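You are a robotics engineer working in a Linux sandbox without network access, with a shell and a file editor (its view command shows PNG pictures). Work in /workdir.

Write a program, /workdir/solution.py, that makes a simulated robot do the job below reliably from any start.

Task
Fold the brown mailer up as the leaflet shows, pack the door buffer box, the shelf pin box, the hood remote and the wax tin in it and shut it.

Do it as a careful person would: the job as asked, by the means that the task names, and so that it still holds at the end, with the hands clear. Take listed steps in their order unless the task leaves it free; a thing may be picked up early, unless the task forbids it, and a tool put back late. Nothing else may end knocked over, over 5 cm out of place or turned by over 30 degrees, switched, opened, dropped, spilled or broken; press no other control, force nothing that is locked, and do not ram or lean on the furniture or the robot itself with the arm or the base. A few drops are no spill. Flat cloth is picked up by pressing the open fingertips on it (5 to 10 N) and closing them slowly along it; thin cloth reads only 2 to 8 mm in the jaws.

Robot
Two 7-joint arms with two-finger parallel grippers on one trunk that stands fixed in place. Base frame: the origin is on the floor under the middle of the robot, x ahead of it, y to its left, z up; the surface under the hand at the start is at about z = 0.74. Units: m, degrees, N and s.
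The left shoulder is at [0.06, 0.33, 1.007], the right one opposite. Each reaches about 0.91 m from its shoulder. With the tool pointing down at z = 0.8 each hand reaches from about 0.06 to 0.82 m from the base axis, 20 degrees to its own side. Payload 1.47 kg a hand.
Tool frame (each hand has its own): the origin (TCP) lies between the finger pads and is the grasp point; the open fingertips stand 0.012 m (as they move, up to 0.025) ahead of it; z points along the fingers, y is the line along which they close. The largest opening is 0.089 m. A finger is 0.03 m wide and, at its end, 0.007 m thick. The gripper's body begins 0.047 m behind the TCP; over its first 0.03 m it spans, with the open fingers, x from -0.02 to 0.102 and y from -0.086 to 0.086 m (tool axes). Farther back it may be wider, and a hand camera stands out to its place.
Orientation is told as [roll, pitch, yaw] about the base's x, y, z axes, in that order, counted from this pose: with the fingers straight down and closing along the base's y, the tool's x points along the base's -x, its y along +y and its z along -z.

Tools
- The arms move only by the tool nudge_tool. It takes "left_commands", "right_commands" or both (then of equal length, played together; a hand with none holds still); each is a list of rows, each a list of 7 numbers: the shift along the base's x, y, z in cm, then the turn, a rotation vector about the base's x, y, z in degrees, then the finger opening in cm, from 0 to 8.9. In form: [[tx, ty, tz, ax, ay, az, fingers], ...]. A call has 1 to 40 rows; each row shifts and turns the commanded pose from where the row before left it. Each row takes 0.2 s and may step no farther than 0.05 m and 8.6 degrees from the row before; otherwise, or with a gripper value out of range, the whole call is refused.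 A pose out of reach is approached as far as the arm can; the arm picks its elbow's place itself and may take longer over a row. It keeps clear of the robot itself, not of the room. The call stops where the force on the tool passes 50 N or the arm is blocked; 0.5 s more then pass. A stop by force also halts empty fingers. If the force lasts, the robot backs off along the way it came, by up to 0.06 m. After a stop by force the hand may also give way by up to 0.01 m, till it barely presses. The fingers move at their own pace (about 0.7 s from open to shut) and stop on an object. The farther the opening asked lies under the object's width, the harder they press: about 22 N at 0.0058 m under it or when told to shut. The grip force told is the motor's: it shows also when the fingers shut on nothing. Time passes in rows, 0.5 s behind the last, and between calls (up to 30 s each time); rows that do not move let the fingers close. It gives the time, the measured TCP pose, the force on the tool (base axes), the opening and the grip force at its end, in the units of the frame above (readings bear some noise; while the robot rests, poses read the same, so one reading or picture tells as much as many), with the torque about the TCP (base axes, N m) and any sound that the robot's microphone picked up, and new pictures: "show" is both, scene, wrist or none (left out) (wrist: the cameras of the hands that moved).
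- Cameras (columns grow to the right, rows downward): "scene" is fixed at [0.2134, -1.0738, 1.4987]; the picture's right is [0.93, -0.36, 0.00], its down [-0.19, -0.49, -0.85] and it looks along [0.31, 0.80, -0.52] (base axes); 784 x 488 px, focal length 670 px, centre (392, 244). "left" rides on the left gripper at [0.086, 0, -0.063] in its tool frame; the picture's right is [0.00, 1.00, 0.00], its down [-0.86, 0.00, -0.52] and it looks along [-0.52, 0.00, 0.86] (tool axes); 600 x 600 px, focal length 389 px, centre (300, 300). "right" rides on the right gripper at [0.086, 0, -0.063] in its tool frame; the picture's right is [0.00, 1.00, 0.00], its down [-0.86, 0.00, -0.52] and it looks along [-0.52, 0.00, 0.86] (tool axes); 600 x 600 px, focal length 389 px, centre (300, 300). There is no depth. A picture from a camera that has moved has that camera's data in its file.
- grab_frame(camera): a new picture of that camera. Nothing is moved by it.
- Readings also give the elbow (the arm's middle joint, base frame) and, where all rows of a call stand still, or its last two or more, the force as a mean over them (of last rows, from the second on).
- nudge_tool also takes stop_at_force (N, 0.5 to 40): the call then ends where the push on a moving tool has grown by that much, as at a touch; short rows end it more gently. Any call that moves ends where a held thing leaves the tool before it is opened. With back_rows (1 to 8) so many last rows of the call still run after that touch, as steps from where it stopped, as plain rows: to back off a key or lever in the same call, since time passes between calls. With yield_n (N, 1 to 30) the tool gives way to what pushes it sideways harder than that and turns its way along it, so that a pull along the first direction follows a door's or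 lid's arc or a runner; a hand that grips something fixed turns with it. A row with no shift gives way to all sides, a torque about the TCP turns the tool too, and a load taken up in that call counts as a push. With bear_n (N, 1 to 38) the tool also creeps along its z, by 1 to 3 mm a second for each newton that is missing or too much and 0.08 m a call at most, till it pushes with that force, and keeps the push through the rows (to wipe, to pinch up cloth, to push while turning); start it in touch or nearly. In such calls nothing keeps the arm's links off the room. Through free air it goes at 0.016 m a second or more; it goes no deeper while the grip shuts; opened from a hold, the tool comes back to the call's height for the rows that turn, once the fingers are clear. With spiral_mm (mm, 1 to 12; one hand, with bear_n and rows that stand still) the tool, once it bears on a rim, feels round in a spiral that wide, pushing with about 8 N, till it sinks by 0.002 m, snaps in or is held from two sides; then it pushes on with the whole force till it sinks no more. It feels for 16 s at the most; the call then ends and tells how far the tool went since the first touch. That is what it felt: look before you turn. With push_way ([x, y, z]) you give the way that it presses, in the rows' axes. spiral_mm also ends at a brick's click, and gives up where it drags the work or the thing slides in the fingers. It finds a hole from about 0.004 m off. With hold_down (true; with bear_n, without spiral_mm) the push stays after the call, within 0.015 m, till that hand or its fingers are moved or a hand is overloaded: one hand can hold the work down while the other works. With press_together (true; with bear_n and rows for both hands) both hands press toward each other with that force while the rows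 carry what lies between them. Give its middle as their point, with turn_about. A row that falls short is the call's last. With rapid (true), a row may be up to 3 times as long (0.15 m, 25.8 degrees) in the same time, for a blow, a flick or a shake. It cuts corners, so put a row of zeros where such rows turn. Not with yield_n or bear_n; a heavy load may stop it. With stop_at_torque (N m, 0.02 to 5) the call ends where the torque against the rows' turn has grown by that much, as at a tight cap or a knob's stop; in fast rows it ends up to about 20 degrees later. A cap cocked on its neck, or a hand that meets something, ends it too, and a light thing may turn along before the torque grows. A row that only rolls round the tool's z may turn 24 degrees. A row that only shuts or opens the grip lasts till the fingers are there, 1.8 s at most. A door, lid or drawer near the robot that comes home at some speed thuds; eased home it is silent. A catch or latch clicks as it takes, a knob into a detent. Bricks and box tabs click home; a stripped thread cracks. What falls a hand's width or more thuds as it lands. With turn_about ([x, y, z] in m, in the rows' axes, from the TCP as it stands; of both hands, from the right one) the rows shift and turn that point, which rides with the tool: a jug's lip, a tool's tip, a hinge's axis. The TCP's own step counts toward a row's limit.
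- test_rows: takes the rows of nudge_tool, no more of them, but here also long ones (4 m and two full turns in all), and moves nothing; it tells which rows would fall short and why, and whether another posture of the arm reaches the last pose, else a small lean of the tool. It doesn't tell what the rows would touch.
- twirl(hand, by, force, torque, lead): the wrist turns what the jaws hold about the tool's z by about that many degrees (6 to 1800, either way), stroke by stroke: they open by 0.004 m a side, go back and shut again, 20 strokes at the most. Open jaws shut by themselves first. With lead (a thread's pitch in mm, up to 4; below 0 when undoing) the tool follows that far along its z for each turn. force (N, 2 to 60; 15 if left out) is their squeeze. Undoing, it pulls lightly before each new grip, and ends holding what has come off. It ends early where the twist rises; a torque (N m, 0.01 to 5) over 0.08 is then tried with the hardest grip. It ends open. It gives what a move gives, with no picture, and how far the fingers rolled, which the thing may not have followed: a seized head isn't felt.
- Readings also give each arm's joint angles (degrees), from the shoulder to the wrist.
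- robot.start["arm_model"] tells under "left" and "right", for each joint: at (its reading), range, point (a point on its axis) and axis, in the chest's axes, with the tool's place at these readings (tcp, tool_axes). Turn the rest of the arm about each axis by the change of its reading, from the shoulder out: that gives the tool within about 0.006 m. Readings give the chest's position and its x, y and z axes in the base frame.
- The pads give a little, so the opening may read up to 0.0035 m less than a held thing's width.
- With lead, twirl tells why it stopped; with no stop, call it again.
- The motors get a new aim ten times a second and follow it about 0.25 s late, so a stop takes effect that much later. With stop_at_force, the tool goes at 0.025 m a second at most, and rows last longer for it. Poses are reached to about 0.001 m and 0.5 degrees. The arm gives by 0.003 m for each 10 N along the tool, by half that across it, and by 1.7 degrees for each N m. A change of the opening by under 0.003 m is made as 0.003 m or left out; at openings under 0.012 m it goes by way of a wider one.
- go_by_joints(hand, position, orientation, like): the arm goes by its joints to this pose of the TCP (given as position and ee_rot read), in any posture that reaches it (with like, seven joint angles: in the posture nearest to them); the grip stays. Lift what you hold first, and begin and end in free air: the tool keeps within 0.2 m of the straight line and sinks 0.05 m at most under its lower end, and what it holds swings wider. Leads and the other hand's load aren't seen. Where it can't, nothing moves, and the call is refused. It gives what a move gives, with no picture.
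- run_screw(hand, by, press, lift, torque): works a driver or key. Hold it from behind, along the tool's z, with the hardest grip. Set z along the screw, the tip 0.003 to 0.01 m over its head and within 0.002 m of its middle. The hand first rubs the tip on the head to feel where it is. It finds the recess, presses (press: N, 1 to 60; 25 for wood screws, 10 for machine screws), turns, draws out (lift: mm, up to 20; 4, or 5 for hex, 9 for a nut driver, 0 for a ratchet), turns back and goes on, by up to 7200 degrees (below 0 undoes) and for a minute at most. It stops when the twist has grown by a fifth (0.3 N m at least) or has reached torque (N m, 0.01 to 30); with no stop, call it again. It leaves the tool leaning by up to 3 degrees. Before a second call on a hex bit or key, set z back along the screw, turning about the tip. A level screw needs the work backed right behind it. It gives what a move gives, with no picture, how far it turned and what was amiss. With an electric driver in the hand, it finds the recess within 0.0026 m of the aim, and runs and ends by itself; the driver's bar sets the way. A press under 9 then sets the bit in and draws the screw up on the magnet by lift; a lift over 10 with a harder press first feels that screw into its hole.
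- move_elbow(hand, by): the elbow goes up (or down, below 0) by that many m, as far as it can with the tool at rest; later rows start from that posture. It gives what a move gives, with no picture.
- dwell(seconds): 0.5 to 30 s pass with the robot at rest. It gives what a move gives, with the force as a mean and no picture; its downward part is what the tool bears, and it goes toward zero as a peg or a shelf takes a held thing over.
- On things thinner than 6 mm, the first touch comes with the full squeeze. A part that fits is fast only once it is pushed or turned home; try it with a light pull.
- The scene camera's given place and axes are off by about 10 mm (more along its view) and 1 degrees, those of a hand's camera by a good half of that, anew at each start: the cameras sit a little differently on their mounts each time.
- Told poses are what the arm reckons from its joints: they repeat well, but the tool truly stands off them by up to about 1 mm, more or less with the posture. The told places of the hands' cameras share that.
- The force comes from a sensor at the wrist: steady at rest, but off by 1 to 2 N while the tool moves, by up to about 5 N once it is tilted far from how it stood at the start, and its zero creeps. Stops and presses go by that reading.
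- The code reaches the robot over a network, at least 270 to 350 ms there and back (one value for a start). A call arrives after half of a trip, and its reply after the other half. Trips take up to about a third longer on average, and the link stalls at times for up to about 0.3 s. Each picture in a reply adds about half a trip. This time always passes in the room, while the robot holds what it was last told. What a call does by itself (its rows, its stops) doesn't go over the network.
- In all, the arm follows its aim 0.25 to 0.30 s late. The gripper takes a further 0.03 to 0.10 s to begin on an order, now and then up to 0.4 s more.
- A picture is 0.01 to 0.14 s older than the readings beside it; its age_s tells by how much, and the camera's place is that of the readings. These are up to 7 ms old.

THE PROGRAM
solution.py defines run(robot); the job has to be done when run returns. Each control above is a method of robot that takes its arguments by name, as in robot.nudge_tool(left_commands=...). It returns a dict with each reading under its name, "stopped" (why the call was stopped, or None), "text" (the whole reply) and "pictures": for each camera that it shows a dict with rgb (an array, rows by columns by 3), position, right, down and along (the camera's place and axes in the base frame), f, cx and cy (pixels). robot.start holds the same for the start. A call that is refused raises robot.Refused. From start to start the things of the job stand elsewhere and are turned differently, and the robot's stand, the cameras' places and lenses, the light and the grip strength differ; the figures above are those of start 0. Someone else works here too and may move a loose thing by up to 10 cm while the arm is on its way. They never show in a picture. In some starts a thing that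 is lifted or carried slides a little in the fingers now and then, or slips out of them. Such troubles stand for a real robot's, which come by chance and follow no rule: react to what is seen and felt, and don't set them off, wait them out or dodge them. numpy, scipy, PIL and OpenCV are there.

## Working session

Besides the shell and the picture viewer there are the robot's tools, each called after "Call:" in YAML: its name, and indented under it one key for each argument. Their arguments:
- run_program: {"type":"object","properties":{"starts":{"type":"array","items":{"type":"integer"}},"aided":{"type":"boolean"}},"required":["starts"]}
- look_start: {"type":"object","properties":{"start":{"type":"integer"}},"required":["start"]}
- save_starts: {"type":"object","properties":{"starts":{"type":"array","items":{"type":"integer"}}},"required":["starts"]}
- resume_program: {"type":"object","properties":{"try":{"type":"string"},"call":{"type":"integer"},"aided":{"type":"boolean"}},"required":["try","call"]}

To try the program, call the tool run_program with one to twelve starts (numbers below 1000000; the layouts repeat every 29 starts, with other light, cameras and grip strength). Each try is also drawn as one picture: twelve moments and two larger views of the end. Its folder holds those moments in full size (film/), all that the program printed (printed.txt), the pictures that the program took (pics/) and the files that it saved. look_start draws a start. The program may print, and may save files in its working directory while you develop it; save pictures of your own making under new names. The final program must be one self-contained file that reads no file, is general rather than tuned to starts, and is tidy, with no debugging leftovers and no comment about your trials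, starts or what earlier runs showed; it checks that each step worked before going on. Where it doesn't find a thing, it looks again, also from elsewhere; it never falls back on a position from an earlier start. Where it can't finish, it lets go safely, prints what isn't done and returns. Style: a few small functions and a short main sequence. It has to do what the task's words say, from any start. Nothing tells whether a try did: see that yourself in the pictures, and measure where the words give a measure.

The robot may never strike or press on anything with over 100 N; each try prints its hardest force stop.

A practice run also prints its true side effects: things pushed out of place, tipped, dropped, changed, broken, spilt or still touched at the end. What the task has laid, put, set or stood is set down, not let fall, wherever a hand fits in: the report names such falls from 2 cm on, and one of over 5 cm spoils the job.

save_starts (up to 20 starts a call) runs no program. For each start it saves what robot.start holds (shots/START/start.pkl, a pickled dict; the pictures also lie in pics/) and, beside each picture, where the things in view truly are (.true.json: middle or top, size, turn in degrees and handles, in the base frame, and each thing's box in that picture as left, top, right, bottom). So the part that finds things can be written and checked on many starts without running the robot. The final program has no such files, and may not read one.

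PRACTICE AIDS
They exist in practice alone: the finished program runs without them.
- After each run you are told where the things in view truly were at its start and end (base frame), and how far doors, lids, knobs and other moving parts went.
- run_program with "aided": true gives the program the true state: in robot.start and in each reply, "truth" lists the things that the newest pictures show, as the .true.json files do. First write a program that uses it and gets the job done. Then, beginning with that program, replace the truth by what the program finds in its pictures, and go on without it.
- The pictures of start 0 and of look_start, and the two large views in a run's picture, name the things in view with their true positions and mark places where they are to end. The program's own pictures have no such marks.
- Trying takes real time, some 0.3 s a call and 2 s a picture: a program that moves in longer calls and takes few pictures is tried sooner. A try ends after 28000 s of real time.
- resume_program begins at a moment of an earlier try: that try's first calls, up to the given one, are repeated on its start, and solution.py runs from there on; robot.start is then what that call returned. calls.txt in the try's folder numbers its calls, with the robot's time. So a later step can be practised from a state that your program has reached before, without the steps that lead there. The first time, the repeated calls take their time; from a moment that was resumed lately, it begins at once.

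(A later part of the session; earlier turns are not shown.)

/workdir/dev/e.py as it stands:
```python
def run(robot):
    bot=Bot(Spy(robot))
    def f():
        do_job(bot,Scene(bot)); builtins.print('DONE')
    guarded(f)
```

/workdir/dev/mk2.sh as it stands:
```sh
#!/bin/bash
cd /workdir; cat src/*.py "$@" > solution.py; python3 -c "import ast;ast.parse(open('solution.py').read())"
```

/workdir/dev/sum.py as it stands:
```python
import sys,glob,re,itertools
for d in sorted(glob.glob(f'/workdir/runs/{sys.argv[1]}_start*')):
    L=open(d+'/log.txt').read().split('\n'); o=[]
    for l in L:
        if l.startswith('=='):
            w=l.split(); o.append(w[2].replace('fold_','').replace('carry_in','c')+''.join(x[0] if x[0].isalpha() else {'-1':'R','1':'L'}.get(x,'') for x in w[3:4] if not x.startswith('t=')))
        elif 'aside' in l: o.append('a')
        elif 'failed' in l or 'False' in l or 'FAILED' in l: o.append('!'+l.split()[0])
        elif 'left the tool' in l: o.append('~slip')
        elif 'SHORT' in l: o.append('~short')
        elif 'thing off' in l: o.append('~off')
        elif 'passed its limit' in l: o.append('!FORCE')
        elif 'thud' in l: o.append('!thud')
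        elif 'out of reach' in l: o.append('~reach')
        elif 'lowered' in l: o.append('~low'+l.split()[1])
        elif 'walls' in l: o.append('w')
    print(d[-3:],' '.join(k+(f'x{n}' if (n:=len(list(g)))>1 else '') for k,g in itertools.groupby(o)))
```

View /workdir/runs/095_start701/film.png

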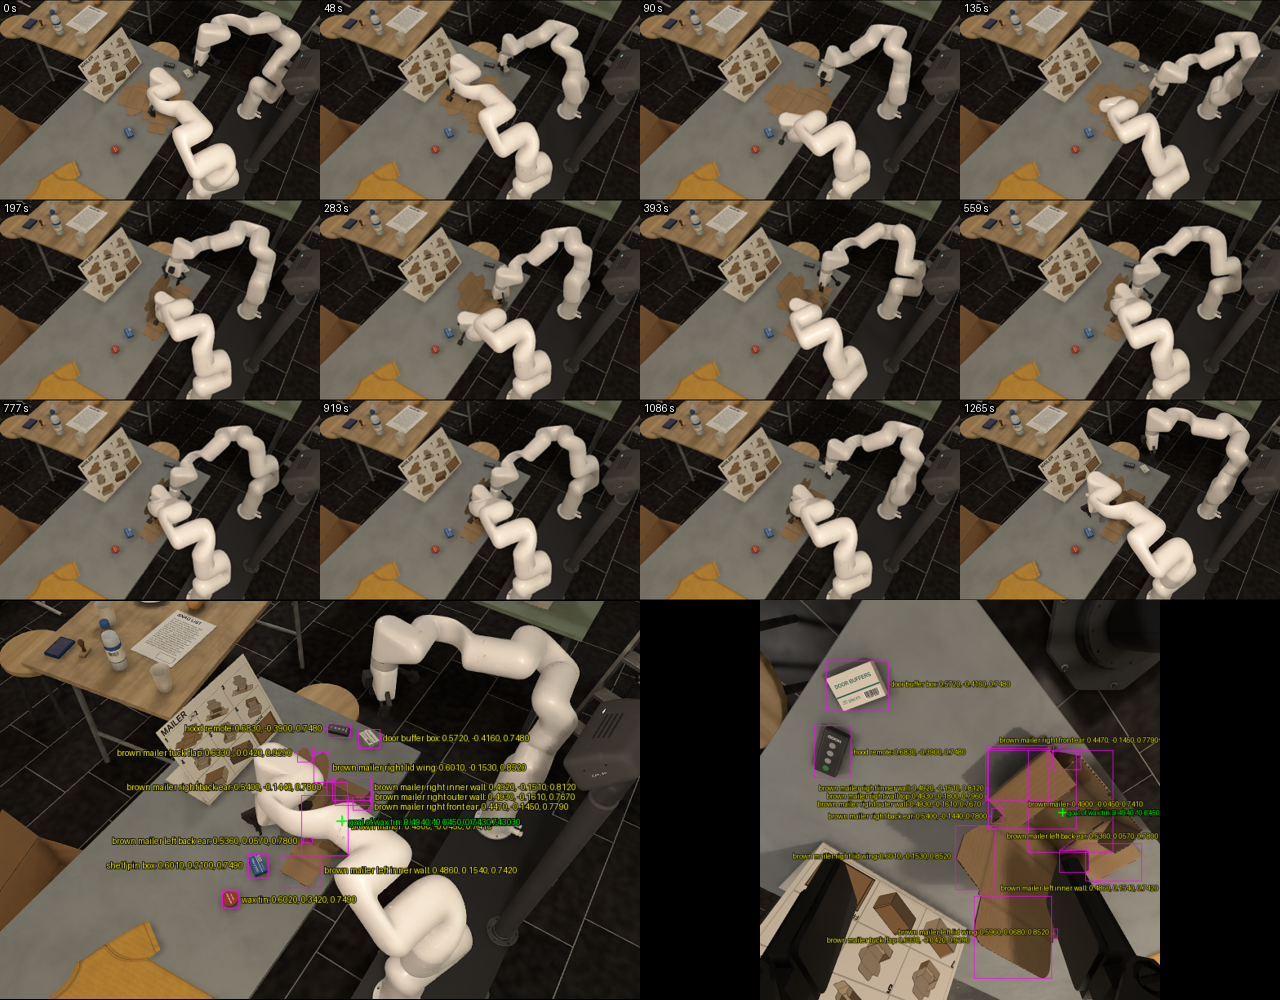

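```bash
cd /workdir; cat dev/log.py; cat dev/roll.py
```

```text
# ======== dev layer
import pickle, time, traceback
np.set_printoptions(precision=1, suppress=True, linewidth=200)
Frame.__repr__ = lambda s: f'F({s.x:.1f},{s.y:.1f},{s.yaw:.1f})'
TR = {}; TRUTHS={}
import builtins
LOG=open('log.txt','w')
def print(*a,**k): builtins.print(*a,**{**k,'file':LOG},flush=True)
def resumed(bot,run):
    d=pickle.load(open(f'/workdir/runs/{run}/scene.pkl','rb')); sc=Scene.__new__(Scene); sc.bot=bot
    for h in BOTH: bot.cameras[h].error,bot.cameras[h].gain=d['cams'][h]
    sc.edge=Frame(d['edge'][0],0,d['edge'][1]); sh=DESK.points.shape[:2]; sc.table=np.unpackbits(d['table'])[:sh[0]*sh[1]].reshape(sh)>0
    for c in ('scene','left','right'): bot.robot.grab_frame(camera=c)
    F,A=truth_mailer(); sc.mailer=Mailer(F,{k:v for k,v in A.items() if abs(v)>2}); sc.goal=work_place(sc); sc.things={}
    for n in KINDS:
        t=TR.get(n)
        if t: c=np.array(t['centre'])*1000; sc.things[n]=Thing(n,Frame(c[0],c[1],t['yaw']+90*(n in('hood remote','shelf pin box'))),3*(abs(F.local(c))[:2]<(59,95)).all())
    SC.append(sc); report(0,sc); return sc
def guarded(f):
    try: f()
    except Exception as e: print('FAILED',repr(e),[f'{f.name}:{f.lineno}' for f in traceback.extract_tb(e.__traceback__) if f.name not in ('g','<lambda>','until')]); builtins.print('FAILED')
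def short(k): return (''.join(w[0] for w in k[0].split())+k[0][1]*(k[0] in('top','wing'))+'RxL'[k[1]+1]) if isinstance(k,tuple) else k[0]
def tkey(n):
    w=n.split(); s={'left':1,'right':-1}.get(w[0])
    if s is None: return w[0]
    return ({'front':'front ear','back':'back ear','outer':'outer','inner':'inner','wall':'top','lid':'wing'}[w[1]],s)
def truth_mailer():
    T=TR
    if 'brown mailer' not in T: return None
    m=T['brown mailer']; F=Frame(m['centre'][0]*1000,m['centre'][1]*1000,wrap(m['yaw']+90))
    if 'left outer wall' in T and 'right outer wall' in T:
        d=np.array(T['left outer wall']['pivot'])-np.array(T['right outer wall']['pivot']); F=Frame(F.x,F.y,wrap(azimuth_of(d)-90))
    a={tkey(k):t['now'] for k,t in T.items() if 'now' in t}
    for k,t in T.items():
        if k.endswith(' ear') and k.split()[1] not in a:
            ax=np.array(t['axis']); ax=ax*np.sign(ax[2]+1e-9); a[k.split()[1]]=np.degrees(np.arctan2(ax[2],(F.axes.T@ax)[0]*(1 if 'back' in k else -1))) if ax[2]>.1 else 0
    return F,a
def within(n):
    import inspect
    return any(f.function==n for f in inspect.stack(0)[:9])
class Spy:
    def __init__(s,r): s.r=r; s.start=r.start; s.Refused=r.Refused; s.n=0
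    def __getattr__(s,k):
        def call(**kw):
            rep=getattr(s.r,k)(**kw); s.n+=1
            if k=='grab_frame' and rep.get('truth'):
                tr=rep['truth']; tr=tr['things'] if isinstance(tr,dict) else tr
                TR.update({t['name'].replace('brown mailer ',''):t for t in tr})
                TRUTHS[s.n]=(kw['camera'],tr,list(rep['pictures'][kw['camera']]['position'])); pickle.dump(TRUTHS,open('truths.pkl','wb'))
            for l in rep['text'].split('\n'):
                if k!='grab_frame' and not within('let_up') and l and not l.startswith(('t:','left_','right_','chest','pictures')) and 'joints allow' not in l and 'changed by as much' not in l and not ('stop_at_force' in kw and 'grown' in l) and not l.startswith(QUIET): print(f'  >{s.n}',l[:150])
            if k!='grab_frame': trace(s.n,k,kw,rep)
            return rep
        return call
TRACE=open('trace.txt','w'); SC=[]
def trace(n,k,kw,rep):
    import inspect
    F=SC[0].frame if SC else BASE; b=Bot.__new__(Bot); b.reply=rep
    names=[f.function for f in inspect.stack(0)[2:9] if f.function not in ('move','move_both','shift','g','<lambda>','until','do_job','f','with_room','guarded','run','<module>')][:2]
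    o=f'{n} t{rep["t"]:.0f} '+'<'.join(names)+' '+(rep['stopped'] or '')[:12]
    for h in BOTH:
        mv=NAME[h]+'_commands' in kw or kw.get('hand')==NAME[h]
        if mv or np.linalg.norm(b.force(h))>2: o+=f" |{NAME[h][0].upper() if mv else NAME[h][0]} {F.local(b.tip(h))} F{F.axes.T@b.force(h)} w{b.pose(h).width:.0f}"+(f" q{b.read(h,'joint angles').round().astype(int)}" if mv else '')
    tr=rep.get('truth')
    if tr:
        tr=tr['things'] if isinstance(tr,dict) else tr; keepTR=dict(TR); TR.clear(); TR.update({t['name'].replace('brown mailer ',''):t for t in tr})
        t=truth_mailer(); TR.clear(); TR.update(keepTR)
        if t: o+=f' T{F.local(t[0].origin)[:2]} {wrap(t[0].yaw-F.yaw):.1f} '+' '.join(f'{short(k)}={v:.0f}' for k,v in t[1].items() if abs(v)>2)
    TRACE.write(' '.join(o.split()).replace('[ ','[').replace(' ]',']')+'\n'); TRACE.flush()
QUIET=('hardest press','stops so far')
NOISE='let_up'
def hook(owner,name,after=None,before=None):
    f=getattr(owner,name) if owner else globals()[name]
    def g(*a,**k):
        if before: before(*a)
        r=f(*a,**k)
        if after: after(r,*a)
        return r
    setattr(owner,name,g) if owner else globals().__setitem__(name,g)
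def report(seen,sc,*a):
    t=truth_mailer(); f=sc.frame
    if t:
        F,A=t; o=f'err{vec(f.x-F.x,f.y-F.y,wrap(f.yaw-F.yaw))} '+' '.join(f"{short(k)}={v:.0f}/{A.get(k,-99):.0f}" for k,v in sc.folds.items() if abs(v)>.5 or abs(A.get(k,0))>2)
    else: o=' '.join(f"{short(k)}={v:.0f}" for k,v in sc.folds.items() if abs(v)>.5)
    print(f'#{sc.bot.robot.n} {f} {seen or 0:.2f} {o}')
def keep(sc):
    pickle.dump(dict(cams={h:(c.error,c.gain) for h,c in sc.bot.cameras.items()},edge=(sc.edge.x,sc.edge.yaw),table=np.packbits(sc.table)),open('scene.pkl','wb'))
hook(Scene,'check',report,lambda *a:[TR.pop(k) for k in list(TR) if k not in KINDS])
hook(Scene,'__init__',lambda r,sc,b:(SC.append(sc),report(0,sc),print('edge',sc.edge),keep(sc)))
def thing_seen(r,name,views,chart,*a):
    t=TR.get(name)
    if r is None: print('  not seen',name,t and t['centre'])
    elif t:
        e=vec(r.frame.x-t['centre'][0]*1000,r.frame.y-t['centre'][1]*1000,wrap(2*(r.frame.yaw-t['yaw']-90*(name in('hood remote','shelf pin box'))))/2*(name!='wax tin'))
        if abs(e).max()>3.5: print('  thing off',name,r.frame,e,len(views))
hook(None,'search_thing',thing_seen)
def is_short(r,b,h):
    if r and not within('let_up'): print(f'  SHORT {b.robot.n}',NAME[h],b.pose(h).at-b.aim[h].at,turn_of(b.pose(h).axes@b.aim[h].axes.T),b.force(h),b.read(h,'joint angles').round())
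hook(Bot,'fell_short',is_short)
hook(None,'free_spot',lambda r,sc,h,t,z:print(f'#{sc.bot.robot.n} aside',t.name,t.frame,r[:2]))
def rep(bot,F,tag='',hands=BOTH,q=False):
    print(f'  {bot.robot.n}',tag,*[f"|{NAME[h][0]} {F.local(bot.tip(h))} F{F.axes.T@bot.force(h)} w{bot.pose(h).width:.0f}"+(f" q{bot.read(h,'joint angles').round().astype(int)}" if q else '') for h in hands])
for _n in ('drag','fold_front','lift_back','fold_back','fold_ears','fold_side','stand_lid_up','carry_in','put_right','pull_out','fold_wing','crease_tuck','shut_lid'):
    hook(None,_n,None,lambda b,sc,*a,_n=_n:print(f'== {b.robot.n} {_n}',*[x for x in a if not isinstance(x,Thing)],f't={b.reply.get("t",0):.0f}'))
hook(None,'pry',lambda r,b,*a:r or print('  pry failed',b.robot.n))
hook(None,'fit_mailer',lambda r,v,m,l=(),*a:list(l)==['front','back'] and len(v)==1 and print('  walls',*['%.0f/%.0f'%(r[0].folds[k],truth_mailer()[1].get(k,-99)) for k in l],SC[0].frame.local(r[0].frame.origin)[:2]))
hook(None,'iron_top',lambda r,b,*a:r or print('  iron failed'))
hook(None,'roll_in',lambda r,b,*a:print('  roll_in',r))
hook(None,'lower',lambda r,b,*a:abs(r)>2.5 and print('  lowered',round(r,1)))
def box_seen(r,b,sc,h,name,*a):
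    r=sc.things[name]; t=TR.get(name); print('  in box',name,r.floor,sc.frame.local(r.frame.origin)[:2],t and (sc.frame.local(np.array(t['centre'])*1000),t['yaw'],t['tilt']))
hook(None,'find_packed',box_seen)
def boxed(sc):
    sc.mailer.folds.update({'front':90,'back':90,**{(n,s):89 for n in ('front ear','back ear','outer','top','inner') for s in BOTH}}); return sc
hook(None,'check_lid',lambda r,b,sc:report(0,sc))
def do_job(bot,scene):
    for what,done,action,tries in the_steps(bot,scene): until(done,action,what,tries)
hook(None,'draw_apart',None,lambda b,sc,h,t:print(f'== {b.robot.n} draw_apart',t.name,t.frame))
import sys,re,glob
for d in sorted(glob.glob(f'/workdir/runs/{sys.argv[1]}_start*')):
    T=[l for l in open(d+'/trace.txt')]; L=open(d+'/log.txt').read()
    clicks={int(n):t for n,t in re.findall(r'>(\d+) heard: (.*)',L)}
    for i,l in enumerate(T):
        if ' roll_in<' in l and 'roll_in' not in T[i-1]:
            s='R' if '|R' in l else 'L'; out=[]
            for k in (-3,0,1,3,5,9,10):
                x=T[i+k]; g=lambda n:(re.search(rf' {n}=(-?\d+)',x) or [0,'?'])[1]
                m=re.search(rf'\|{s} \[([^\]]*)\] F\[([^\]]*)\]',x); n=int(x.split()[0])
                out.append(f"{g('to'+s)}+{g('i'+s)}"+(f" z{float(m[1].split()[2]):.0f} F{float(m[2].split()[2]):.0f}" if m and k in(1,3,10) else '')+(f" f{g('f')}b{g('b')}" if k in(0,1) else '')+('*' if n in clicks else ''))
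            print(d[-3:],s,' | '.join(out))
```

```bash
cd /workdir; dev/mk2.sh dev/log.py dev/e.py; for s in 701 705 710; do echo $s; ls runs/095_start$s/pics | grep png | tr '\n' ' ' | sed 's/.png//g; s/_left/L/g; s/_right/R/g'; echo; done
```

```text
701
000L 000R 000_scene 007L 008R 011L 012R 014L 015R 019R 021R 033R 035R 050L 051R 064L 065R 084L 085R 120L 121R 136L 137R 158L 159R 179L 180R 216L 222L 224L 226L 287L 288R 301L 307L 309L 311L 386L 387R 400L 406L 408L 410L 485L 486R 498L 504L 506L 508L 514L 516L 518L 591L 592R 595L 596R 
705
000L 000R 000_scene 007L 008R 011L 012R 014L 015R 019R 021R 033R 035R 039L 042L 053L 056L 070L 071R 090L 091R 126L 128R 145L 146R 162L 163R 183L 184R 204L 205R 241L 247L 249L 251L 329L 330R 343L 349L 351L 416L 417R 419L 421L 430L 432L 446L 452L 454L 526L 527R 540L 545L 547L 619L 621R 
710
000L 000R 000_scene 007L 008R 011L 012R 014L 015R 019R 021R 033R 035R 039L 042L 053L 056L 060L 062L 073L 076L 090L 091R 103L 104R 123L 124R 157L 158R 173L 174R 195L 196R 216L 217R 254L 259L 261L 332L 333R 345L 346R 349L 350R 352L 353R 355L 357L 367L 369L 383L 388L 390L 395L 397L 399L 472L 473R 486L 491L 497L 560L 561R 572L 573R 576L 577R 579L 580R 582L 584L 593L 595L 598L 600L 610L 612L 625L 630L 635L 641L 646L 652L 653R 
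```

Call:
run_program:
  starts: [701,705,706,710]
  aided: true

```text
start 701: the program ran to its end; ended at 1162 s after 463 calls; force stops 0; side effects: none; picture: runs/096_start701/film.png
truly, at the start (base frame, m): brown mailer middle [0.545, -0.095, 0.741], turned -70.0 degrees; door buffer box middle [0.531, -0.394, 0.748], turned 154.0 degrees; brown mailer inside top [0.549, -0.093, 0.743], turned -70.0 degrees; shelf pin box middle [0.601, 0.21, 0.749], turned -32.0 degrees; hood remote middle [0.683, -0.39, 0.748], turned -73.0 degrees; wax tin middle [0.602, 0.342, 0.749], turned -28.0 degrees; brown mailer left inner wall middle [0.477, 0.092, 0.741], turned to 0.0 degrees (shut 90.0, open 0.0); brown mailer left wall top middle [0.489, 0.06, 0.741], turned to 0.0 degrees (shut 90.0, open 0.0); brown mailer left outer wall middle [0.501, 0.027, 0.741], turned to -0.0 degrees (shut 90.0, open 0.0); brown mailer right front ear middle [0.503, -0.239, 0.741], turned to -0.0 degrees (shut 90.0, open 0.0); brown mailer left front ear middle [0.42, -0.012, 0.741], turned to -0.0 degrees (shut 90.0, open 0.0); brown mailer front wall middle [0.461, -0.126, 0.741], turned to 0.0 degrees (shut 90.0, open 0.0); brown mailer left back ear middle [0.587, 0.05, 0.741], turned to 0.0 degrees (shut 90.0, open 0.0); brown mailer right outer wall middle [0.59, -0.217, 0.741], turned to -0.0 degrees (shut 90.0, open 0.0); brown mailer right wall top middle [0.602, -0.25, 0.741], turned to 0.0 degrees (shut 90.0, open 0.0); brown mailer right inner wall middle [0.614, -0.282, 0.741], turned to 0.0 degrees (shut 90.0, open 0.0)
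truly, at the end (base frame, m): brown mailer right wall top middle [0.488, -0.158, 0.804], turned to 92.9 degrees (shut 90.0, open 0.0); brown mailer right outer wall middle [0.488, -0.162, 0.773], turned to 89.6 degrees (shut 90.0, open 0.0); brown mailer right lid wing middle [0.488, -0.15, 0.779], turned to 89.6 degrees (shut 90.0, open 0.0); brown mailer right inner wall middle [0.488, -0.154, 0.773], turned to 86.5 degrees (shut 90.0, open 0.0); brown mailer lid middle [0.486, -0.063, 0.802], turned to 91.3 degrees (shut 90.0, open 0.0); brown mailer left wall top middle [0.484, 0.032, 0.805], turned to 89.0 degrees (shut 90.0, open 0.0); brown mailer front wall middle [0.426, -0.064, 0.773], turned to 89.4 degrees (shut 90.0, open 0.0); brown mailer tuck flap middle [0.43, -0.064, 0.772], turned to 88.3 degrees (shut 90.0, open 0.0); brown mailer back wall middle [0.544, -0.062, 0.773], turned to 91.0 degrees (shut 90.0, open 0.0); brown mailer left outer wall middle [0.484, 0.035, 0.773], turned to 89.6 degrees (shut 90.0, open 0.0); brown mailer left lid wing middle [0.485, 0.024, 0.779], turned to 89.1 degrees (shut 90.0, open 0.0); brown mailer left inner wall middle [0.484, 0.028, 0.774], turned to 90.3 degrees (shut 90.0, open 0.0)
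truly, parts that move: brown mailer left inner wall turns from 90 (shut) to 0 (open) degrees: 0 at the start, 0 to 109.7 on the way, 90.3 at the end; brown mailer left wall top turns from 90 (shut) to 0 (open) degrees: 0 at the start, -0.7 to 98.3 on the way, 89 at the end; brown mailer left outer wall turns from 90 (shut) to 0 (open) degrees: -0 at the start, -0 to 90.4 on the way, 89.6 at the end; brown mailer right front ear turns from 90 (shut) to 0 (open) degrees: -0 at the start, -1.7 to 137.3 on the way, 89.5 at the end; brown mailer left front ear turns from 90 (shut) to 0 (open) degrees: -0 at the start, -1.7 to 137.4 on the way, 89.5 at the end; brown mailer front wall turns from 90 (shut) to 0 (open) degrees: 0 at the start, 0 to 135.6 on the way, 89.4 at the end; brown mailer left back ear turns from 90 (shut) to 0 (open) degrees: 0 at the start, -2.6 to 132.7 on the way, 89.5 at the end; brown mailer right outer wall turns from 90 (shut) to 0 (open) degrees: -0 at the start, -0 to 90.4 on the way, 89.6 at the end
DONE

start 705: the program ran to its end; ended at 1750 s after 697 calls; force stops 0; side effects: none; picture: runs/096_start705/film.png
truly, at the start (base frame, m): brown mailer middle [0.575, 0.005, 0.741], turned -93.0 degrees; door buffer box middle [0.558, -0.285, 0.748], turned -85.0 degrees; brown mailer inside top [0.579, 0.005, 0.743], turned -93.0 degrees; shelf pin box middle [0.52, 0.307, 0.749], turned -121.0 degrees; hood remote middle [0.719, -0.296, 0.748], turned -163.0 degrees; wax tin middle [0.716, 0.243, 0.749], turned 23.0 degrees; brown mailer left front ear middle [0.493, 0.131, 0.741], turned to -0.0 degrees (shut 90.0, open 0.0); brown mailer left inner wall middle [0.587, 0.204, 0.741], turned to 0.0 degrees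 (shut 90.0, open 0.0); brown mailer left wall top middle [0.585, 0.169, 0.741], turned to 0.0 degrees (shut 90.0, open 0.0); brown mailer left outer wall middle [0.583, 0.135, 0.741], turned to -0.0 degrees (shut 90.0, open 0.0); brown mailer right front ear middle [0.479, -0.111, 0.741], turned to -0.0 degrees (shut 90.0, open 0.0); brown mailer front wall middle [0.485, 0.01, 0.741], turned to 0.0 degrees (shut 90.0, open 0.0); brown mailer left back ear middle [0.671, 0.121, 0.741], turned to 0.0 degrees (shut 90.0, open 0.0); brown mailer right inner wall middle [0.564, -0.194, 0.741], turned to 0.0 degrees (shut 90.0, open 0.0); brown mailer right wall top middle [0.566, -0.16, 0.741], turned to 0.0 degrees (shut 90.0, open 0.0); brown mailer right outer wall middle [0.568, -0.125, 0.741], turned to -0.0 degrees (shut 90.0, open 0.0)
truly, at the end (base frame, m): brown mailer right wall top middle [0.513, -0.1, 0.804], turned to 90.9 degrees (shut 90.0, open 0.0); brown mailer right outer wall middle [0.513, -0.103, 0.773], turned to 89.6 degrees (shut 90.0, open 0.0); brown mailer right lid wing middle [0.514, -0.092, 0.779], turned to 89.0 degrees (shut 90.0, open 0.0); brown mailer right inner wall middle [0.513, -0.096, 0.773], turned to 88.5 degrees (shut 90.0, open 0.0); brown mailer left wall top middle [0.517, 0.09, 0.805], turned to 85.5 degrees (shut 90.0, open 0.0); brown mailer lid middle [0.515, -0.005, 0.802], turned to 91.1 degrees (shut 90.0, open 0.0); brown mailer front wall middle [0.455, -0.003, 0.773], turned to 89.2 degrees (shut 90.0, open 0.0); brown mailer tuck flap middle [0.458, -0.003, 0.772], turned to 88.5 degrees (shut 90.0, open 0.0); brown mailer left outer wall middle [0.517, 0.094, 0.773], turned to 89.6 degrees (shut 90.0, open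 0.0); brown mailer left lid wing middle [0.517, 0.082, 0.779], turned to 90.0 degrees (shut 90.0, open 0.0); brown mailer back wall middle [0.573, -0.006, 0.773], turned to 91.2 degrees (shut 90.0, open 0.0); brown mailer left inner wall middle [0.517, 0.087, 0.774], turned to 93.8 degrees (shut 90.0, open 0.0)
truly, parts that move: brown mailer left front ear turns from 90 (shut) to 0 (open) degrees: -0 at the start, -2.2 to 140.7 on the way, 89.5 at the end; brown mailer left inner wall turns from 90 (shut) to 0 (open) degrees: 0 at the start, 0 to 109.1 on the way, 93.8 at the end; brown mailer left wall top turns from 90 (shut) to 0 (open) degrees: 0 at the start, -0.8 to 98.2 on the way, 85.5 at the end; brown mailer left outer wall turns from 90 (shut) to 0 (open) degrees: -0 at the start, -0 to 90.4 on the way, 89.6 at the end; brown mailer right front ear turns from 90 (shut) to 0 (open) degrees: -0 at the start, -2.2 to 132.3 on the way, 89.5 at the end; brown mailer front wall turns from 90 (shut) to 0 (open) degrees: 0 at the start, 0 to 135.9 on the way, 89.2 at the end; brown mailer left back ear turns from 90 (shut) to 0 (open) degrees: 0 at the start, -2.2 to 136.5 on the way, 89.5 at the end; brown mailer right inner wall turns from 90 (shut) to 0 (open) degrees: 0 at the start, 0 to 110.9 on the way, 88.5 at the end
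DONE

start 706: the program ran to its end; ended at 275 s after 114 calls; force stops 0; side effects: none; picture: runs/096_start706/film.png
truly, at the start (base frame, m): brown mailer middle [0.609, -0.167, 0.741], turned -96.0 degrees; door buffer box middle [0.773, -0.427, 0.748], turned 162.0 degrees; brown mailer inside top [0.613, -0.167, 0.743], turned -96.0 degrees; shelf pin box middle [0.7, 0.092, 0.749], turned 55.0 degrees; hood remote middle [0.563, -0.466, 0.748], turned 114.0 degrees; wax tin middle [0.597, 0.163, 0.749], turned -174.0 degrees; brown mailer right inner wall middle [0.589, -0.365, 0.741], turned to 0.0 degrees (shut 90.0, open 0.0); brown mailer right wall top middle [0.592, -0.331, 0.741], turned to 0.0 degrees (shut 90.0, open 0.0); brown mailer right outer wall middle [0.596, -0.296, 0.741], turned to -0.0 degrees (shut 90.0, open 0.0); brown mailer right front ear middle [0.508, -0.278, 0.741], turned to -0.0 degrees (shut 90.0, open 0.0); brown mailer right back ear middle [0.685, -0.296, 0.741], turned to 0.0 degrees (shut 90.0, open 0.0); brown mailer front wall middle [0.519, -0.157, 0.741], turned to 0.0 degrees (shut 90.0, open 0.0); brown mailer back wall middle [0.699, -0.176, 0.741], turned to -0.0 degrees (shut 90.0, open 0.0); brown mailer right lid wing middle [0.777, -0.295, 0.741], turned to 0.0 degrees (shut 90.0, open 0.0); brown mailer left front ear middle [0.533, -0.037, 0.741], turned to -0.0 degrees (shut 90.0, open 0.0); brown mailer lid middle [0.788, -0.185, 0.741], turned to -0.0 degrees (shut 90.0, open 0.0)
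truly, at the end (base frame, m): brown mailer middle [0.609, -0.167, 0.741], turned -96.0 degrees; door buffer box middle [0.705, -0.425, 0.748], turned 162.0 degrees; brown mailer inside top [0.613, -0.167, 0.743], turned -96.0 degrees; shelf pin box middle [0.688, 0.161, 0.749], turned 55.0 degrees; hood remote middle [0.563, -0.466, 0.748], turned 114.0 degrees; wax tin middle [0.597, 0.163, 0.749], turned -174.0 degrees; brown mailer left inner wall middle [0.629, 0.032, 0.741], turned to 0.0 degrees (shut 90.0, open 0.0); brown mailer right inner wall middle [0.589, -0.365, 0.741], turned to 0.0 degrees (shut 90.0, open 0.0); brown mailer left wall top middle [0.626, -0.003, 0.741], turned to 0.0 degrees (shut 90.0, open 0.0); brown mailer right wall top middle [0.592, -0.331, 0.741], turned to 0.0 degrees (shut 90.0, open 0.0); brown mailer left outer wall middle [0.622, -0.037, 0.741], turned to -0.0 degrees (shut 90.0, open 0.0); brown mailer right outer wall middle [0.596, -0.296, 0.741], turned to -0.0 degrees (shut 90.0, open 0.0); brown mailer right back ear middle [0.685, -0.296, 0.741], turned to 0.0 degrees (shut 90.0, open 0.0); brown mailer left front ear middle [0.533, -0.037, 0.741], turned to -0.0 degrees (shut 90.0, open 0.0); brown mailer left back ear middle [0.71, -0.055, 0.741], turned to 0.0 degrees (shut 90.0, open 0.0); brown mailer right front ear middle [0.508, -0.278, 0.741], turned to -0.0 degrees (shut 90.0, open 0.0)
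truly, parts that move: brown mailer right inner wall turns from 90 (shut) to 0 (open) degrees: 0 at the start, 0 to 0 on the way, 0 at the end; brown mailer right wall top turns from 90 (shut) to 0 (open) degrees: 0 at the start, 0 to 0 on the way, 0 at the end; brown mailer right outer wall turns from 90 (shut) to 0 (open) degrees: -0 at the start, -0 to -0 on the way, -0 at the end; brown mailer right front ear turns from 90 (shut) to 0 (open) degrees: -0 at the start, -0 to -0 on the way, -0 at the end; brown mailer right back ear turns from 90 (shut) to 0 (open) degrees: 0 at the start, 0 to 0 on the way, 0 at the end; brown mailer front wall turns from 90 (shut) to 0 (open) degrees: 0 at the start, 0 to 0 on the way, 0 at the end; brown mailer back wall turns from 90 (shut) to 0 (open) degrees: -0 at the start, -0 to -0 on the way, -0 at the end; brown mailer right lid wing turns from 90 (shut) to 0 (open) degrees: 0 at the start, 0 to 0 on the way, 0 at the end
FAILED

start 710: the program ran to its end; ended at 1181 s after 481 calls; force stops 0; side effects: none; picture: runs/096_start710/film.png
truly, at the start (base frame, m): brown mailer middle [0.575, 0.01, 0.741], turned -73.0 degrees; door buffer box middle [0.695, -0.349, 0.748], turned 75.0 degrees; brown mailer inside top [0.578, 0.011, 0.743], turned -73.0 degrees; shelf pin box middle [0.582, 0.305, 0.749], turned -54.0 degrees; hood remote middle [0.804, -0.167, 0.748], turned 81.0 degrees; wax tin middle [0.742, 0.252, 0.749], turned 157.0 degrees; brown mailer right front ear middle [0.525, -0.132, 0.741], turned to -0.0 degrees (shut 90.0, open 0.0); brown mailer left front ear middle [0.454, 0.099, 0.741], turned to -0.0 degrees (shut 90.0, open 0.0); brown mailer left inner wall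 middle [0.516, 0.2, 0.741], turned to 0.0 degrees (shut 90.0, open 0.0); brown mailer left wall top middle [0.526, 0.167, 0.741], turned to 0.0 degrees (shut 90.0, open 0.0); brown mailer left outer wall middle [0.536, 0.134, 0.741], turned to -0.0 degrees (shut 90.0, open 0.0); brown mailer front wall middle [0.488, -0.017, 0.741], turned to 0.0 degrees (shut 90.0, open 0.0); brown mailer right outer wall middle [0.613, -0.115, 0.741], turned to -0.0 degrees (shut 90.0, open 0.0); brown mailer right wall top middle [0.623, -0.148, 0.741], turned to 0.0 degrees (shut 90.0, open 0.0); brown mailer right inner wall middle [0.633, -0.181, 0.741], turned to 0.0 degrees (shut 90.0, open 0.0); brown mailer left back ear middle [0.624, 0.152, 0.741], turned to 0.0 degrees (shut 90.0, open 0.0)
truly, at the end (base frame, m): brown mailer right wall top middle [0.521, -0.096, 0.804], turned to 93.2 degrees (shut 90.0, open 0.0); brown mailer right outer wall middle [0.521, -0.1, 0.773], turned to 89.6 degrees (shut 90.0, open 0.0); brown mailer right lid wing middle [0.521, -0.089, 0.78], turned to 89.0 degrees (shut 90.0, open 0.0); brown mailer right inner wall middle [0.521, -0.092, 0.773], turned to 86.1 degrees (shut 90.0, open 0.0); brown mailer lid middle [0.516, -0.001, 0.804], turned to 89.9 degrees (shut 90.0, open 0.0); brown mailer left wall top middle [0.511, 0.094, 0.804], turned to 92.9 degrees (shut 90.0, open 0.0); brown mailer tuck flap middle [0.46, -0.004, 0.775], turned to 89.7 degrees (shut 90.0, open 0.0); brown mailer front wall middle [0.457, -0.004, 0.773], turned to 89.3 degrees (shut 90.0, open 0.0); brown mailer back wall middle [0.574, 0.002, 0.773], turned to 91.0 degrees (shut 90.0, open 0.0); brown mailer left lid wing middle [0.511, 0.086, 0.78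], turned to 89.8 degrees (shut 90.0, open 0.0); brown mailer left outer wall middle [0.511, 0.097, 0.773], turned to 89.6 degrees (shut 90.0, open 0.0); brown mailer left inner wall middle [0.511, 0.09, 0.773], turned to 86.4 degrees (shut 90.0, open 0.0)
truly, parts that move: brown mailer right front ear turns from 90 (shut) to 0 (open) degrees: -0 at the start, -1.4 to 137.5 on the way, 89.5 at the end; brown mailer left front ear turns from 90 (shut) to 0 (open) degrees: -0 at the start, -1.4 to 138.8 on the way, 89.5 at the end; brown mailer left inner wall turns from 90 (shut) to 0 (open) degrees: 0 at the start, 0 to 108.5 on the way, 86.4 at the end; brown mailer left wall top turns from 90 (shut) to 0 (open) degrees: 0 at the start, -0.6 to 99.1 on the way, 92.9 at the end; brown mailer left outer wall turns from 90 (shut) to 0 (open) degrees: -0 at the start, -0 to 90.4 on the way, 89.6 at the end; brown mailer front wall turns from 90 (shut) to 0 (open) degrees: 0 at the start, 0 to 135 on the way, 89.3 at the end; brown mailer right outer wall turns from 90 (shut) to 0 (open) degrees: -0 at the start, -0.2 to 90.4 on the way, 89.6 at the end; brown mailer right wall top turns from 90 (shut) to 0 (open) degrees: 0 at the start, -0.5 to 94.1 on the way, 93.2 at the end
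DONE
```

```bash
cd /workdir; python3 dev/sum.py 096; python3 dev/roll.py 096; for s in 701 705 710; do echo $s; grep -n "walls" runs/096_start$s/log.txt; done; cut -c1-200 runs/096_start706/log.txt
```

```text
701 drag a drag front lift_back back earsR earsL sideR wx4 sideL ~shortx2 ch cd cs ~low-6.3 cw ~slip cw wingR wingL crease_tuck shut_lid
705 ~off drag ax2 front lift_backx2 back earsR earsL sideR wx2 !iron sideR wx3 !roll_inx4 sideR wx3 !roll_inx4 sideR wx3 !roll_inx2 sideL ~shortx2 ch cd cs ~low-5.2 cw ~low2.9 wingR wingL crease_tuck shut_lid
706 drag ax2 !FAILED
710 drag ax2 ~off a drag front lift_back back earsR earsL sideR wx4 sideL ch cd cs ~low-6.5 cw wingR wingL crease_tuck shut_lid
701 R 99+23 | 98+59 f89b87 | 71+109 z15 F5 f91b88 | 72+108 z15 F23 | 76+103 | 80+99* | 94+86 z66 F39
701 L 90+22 | 98+58 f89b87 | 70+110 z17 F4 f89b87 | 76+104 z16 F19 | 77+102 | 78+101 | 83+96 z66 F29*
705 R 81+33 | 98+60 f91b89 | 70+110 z14 F4 f91b87 | 70+110 z14 F21 | 69+110 | 54+66 | 51+69 z65 F31
705 R 50+65 | 69+93 f91b88 | 69+111 z14 F1 f91b87 | 70+110 z14 F17 | 69+110 | 53+66 | 52+68 z64 F29
705 R 51+66 | 68+92 f91b87 | 69+111 z14 F2 f91b87 | 70+110 z14 F16 | 69+110 | 52+66 | 50+70 z65 F32
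705 R 50+66 | 71+90 f91b87 | 69+111 z15 F2 f91b87 | 70+110 z15 F18 | 69+110 | 52+66 | 52+68 z64 F30
705 R 49+? | 71+90 f91b89 | 69+111 z15 F1 f91b88 | 69+111 z15 F19 | 69+91 | 52+66 | 51+69 z65 F29
705 R 49+66 | 69+92 f91b88 | 70+110 z14 F1 f91b87 | 70+110 z14 F18 | 64+95 | 53+67 | 50+70 z65 F31
705 R 49+66 | 67+93 f91b88 | 69+111 z14 F2 f91b88 | 69+111 z14 F17 | 69+91 | 53+67 | 51+69 z65 F30
705 R 49+66 | 67+91 f91b89 | 69+111 z14 F1 f91b89 | 69+111 z14 F19 | 69+92 | 53+67 | 51+69 z65 F30
705 R 49+? | 71+91 f91b89 | 69+111 z15 F1 f91b88 | 70+110 z15 F18 | 69+110 | 52+66 | 53+67 z64 F29
705 R 52+66 | 69+92 f91b88 | 70+110 z15 F1 f91b87 | 70+110 z14 F16 | 70+109 | 70+109 | 72+107 z66 F33
705 R 71+108 | 71+108 f91b87 | 71+109 z13 F-1 f91b87 | 71+109 z13 F16 | 72+107 | 72+107 | 85+96 z65 F31*
705 L 94+22 | 98+60 f89b87 | 71+109 z16 F4 f89b87 | 72+108 z16 F22 | 75+104 | 76+103 | 83+96 z66 F33*
710 R 88+23 | 92+66 f89b84 | 71+109 z14 F5 f91b85 | 77+103 z13 F19 | 79+101 | 81+98* | 94+86 z65 F35
710 L 99+24 | 99+53 f89b88 | 72+108 z16 F6 f89b88 | 80+101 z15 F18 | 80+99 | 80+99 | 92+89 z64 F32
701
20:  walls 88/88 81/81 [1.  0.9]
21:  walls 91/91 88/88 [1.1 0.3]
22:  walls 89/90 87/88 [1.1 0.7]
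23:  walls 88/88 86/87 [1.1 0.7]
705
21:  walls 86/88 83/83 [1.4 1.2]
22:  walls 88/91 89/83 [1.3 0.6]
26:  walls 87/90 84/84 [ 2.  -0.5]
27:  walls 90/92 90/90 [ 1.8 -0.9]
28:  walls 89/91 89/90 [ 1.7 -1.3]
35:  walls 88/90 83/83 [ 1.8 -1.3]
36:  walls 89/92 89/89 [ 1.9 -1.7]
37:  walls 89/91 88/89 [ 1.6 -1.6]
44:  walls 89/91 81/81 [ 2.4 -1.2]
45:  walls 90/92 89/89 [ 2.4 -1.8]
46:  walls 88/91 88/89 [ 2.5 -1.8]
710
22:  walls 84/86 77/78 [ 2.8 -0.2]
23:  walls 92/92 86/87 [ 2.9 -0.8]
24:  walls 89/90 86/87 [ 3.2 -0.5]
25:  walls 88/89 84/85 [ 2.7 -0.7]
  not seen hood remote [0.563, -0.466, 0.748]
#16 F(607.5,-166.5,-5.9) 0.00 err[-1.5  0.5 -0.1] 
edge F(488.0,0.0,0.3)
== 16 drag t=46
#23 aside door buffer box F(772.0,-427.0,162.0) [ 704. -424.]
#39 aside shelf pin box F(699.0,93.0,144.0) [686. 161.]
  not seen wax tin [0.597, 0.163, 0.749]
#59 F(607.6,-166.4,-5.9) 0.85 err[-1.4  0.6 -0.1] 
  not seen wax tin [0.597, 0.163, 0.749]
#70 F(607.8,-166.3,-5.9) 0.85 err[-1.2  0.7 -0.1] 
  not seen wax tin [0.597, 0.163, 0.749]
#81 F(607.8,-166.4,-5.9) 0.84 err[-1.2  0.6 -0.1] 
  not seen wax tin [0.597, 0.163, 0.749]
#92 F(607.7,-166.3,-5.9) 0.85 err[-1.3  0.7 -0. ] 
  not seen wax tin [0.597, 0.163, 0.749]
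#103 F(607.6,-166.4,-5.9) 0.85 err[-1.4  0.6 -0. ] 
  not seen wax tin [0.597, 0.163, 0.749]
#114 F(607.6,-166.5,-5.9) 0.85 err[-1.4  0.5 -0. ] 
FAILED Failed('the wax tin could not be taken') ['guarded:1722', 'f:1824', 'do_job:1819', 'drag:1077', 'clear_away:1020', 'pick:965']
```

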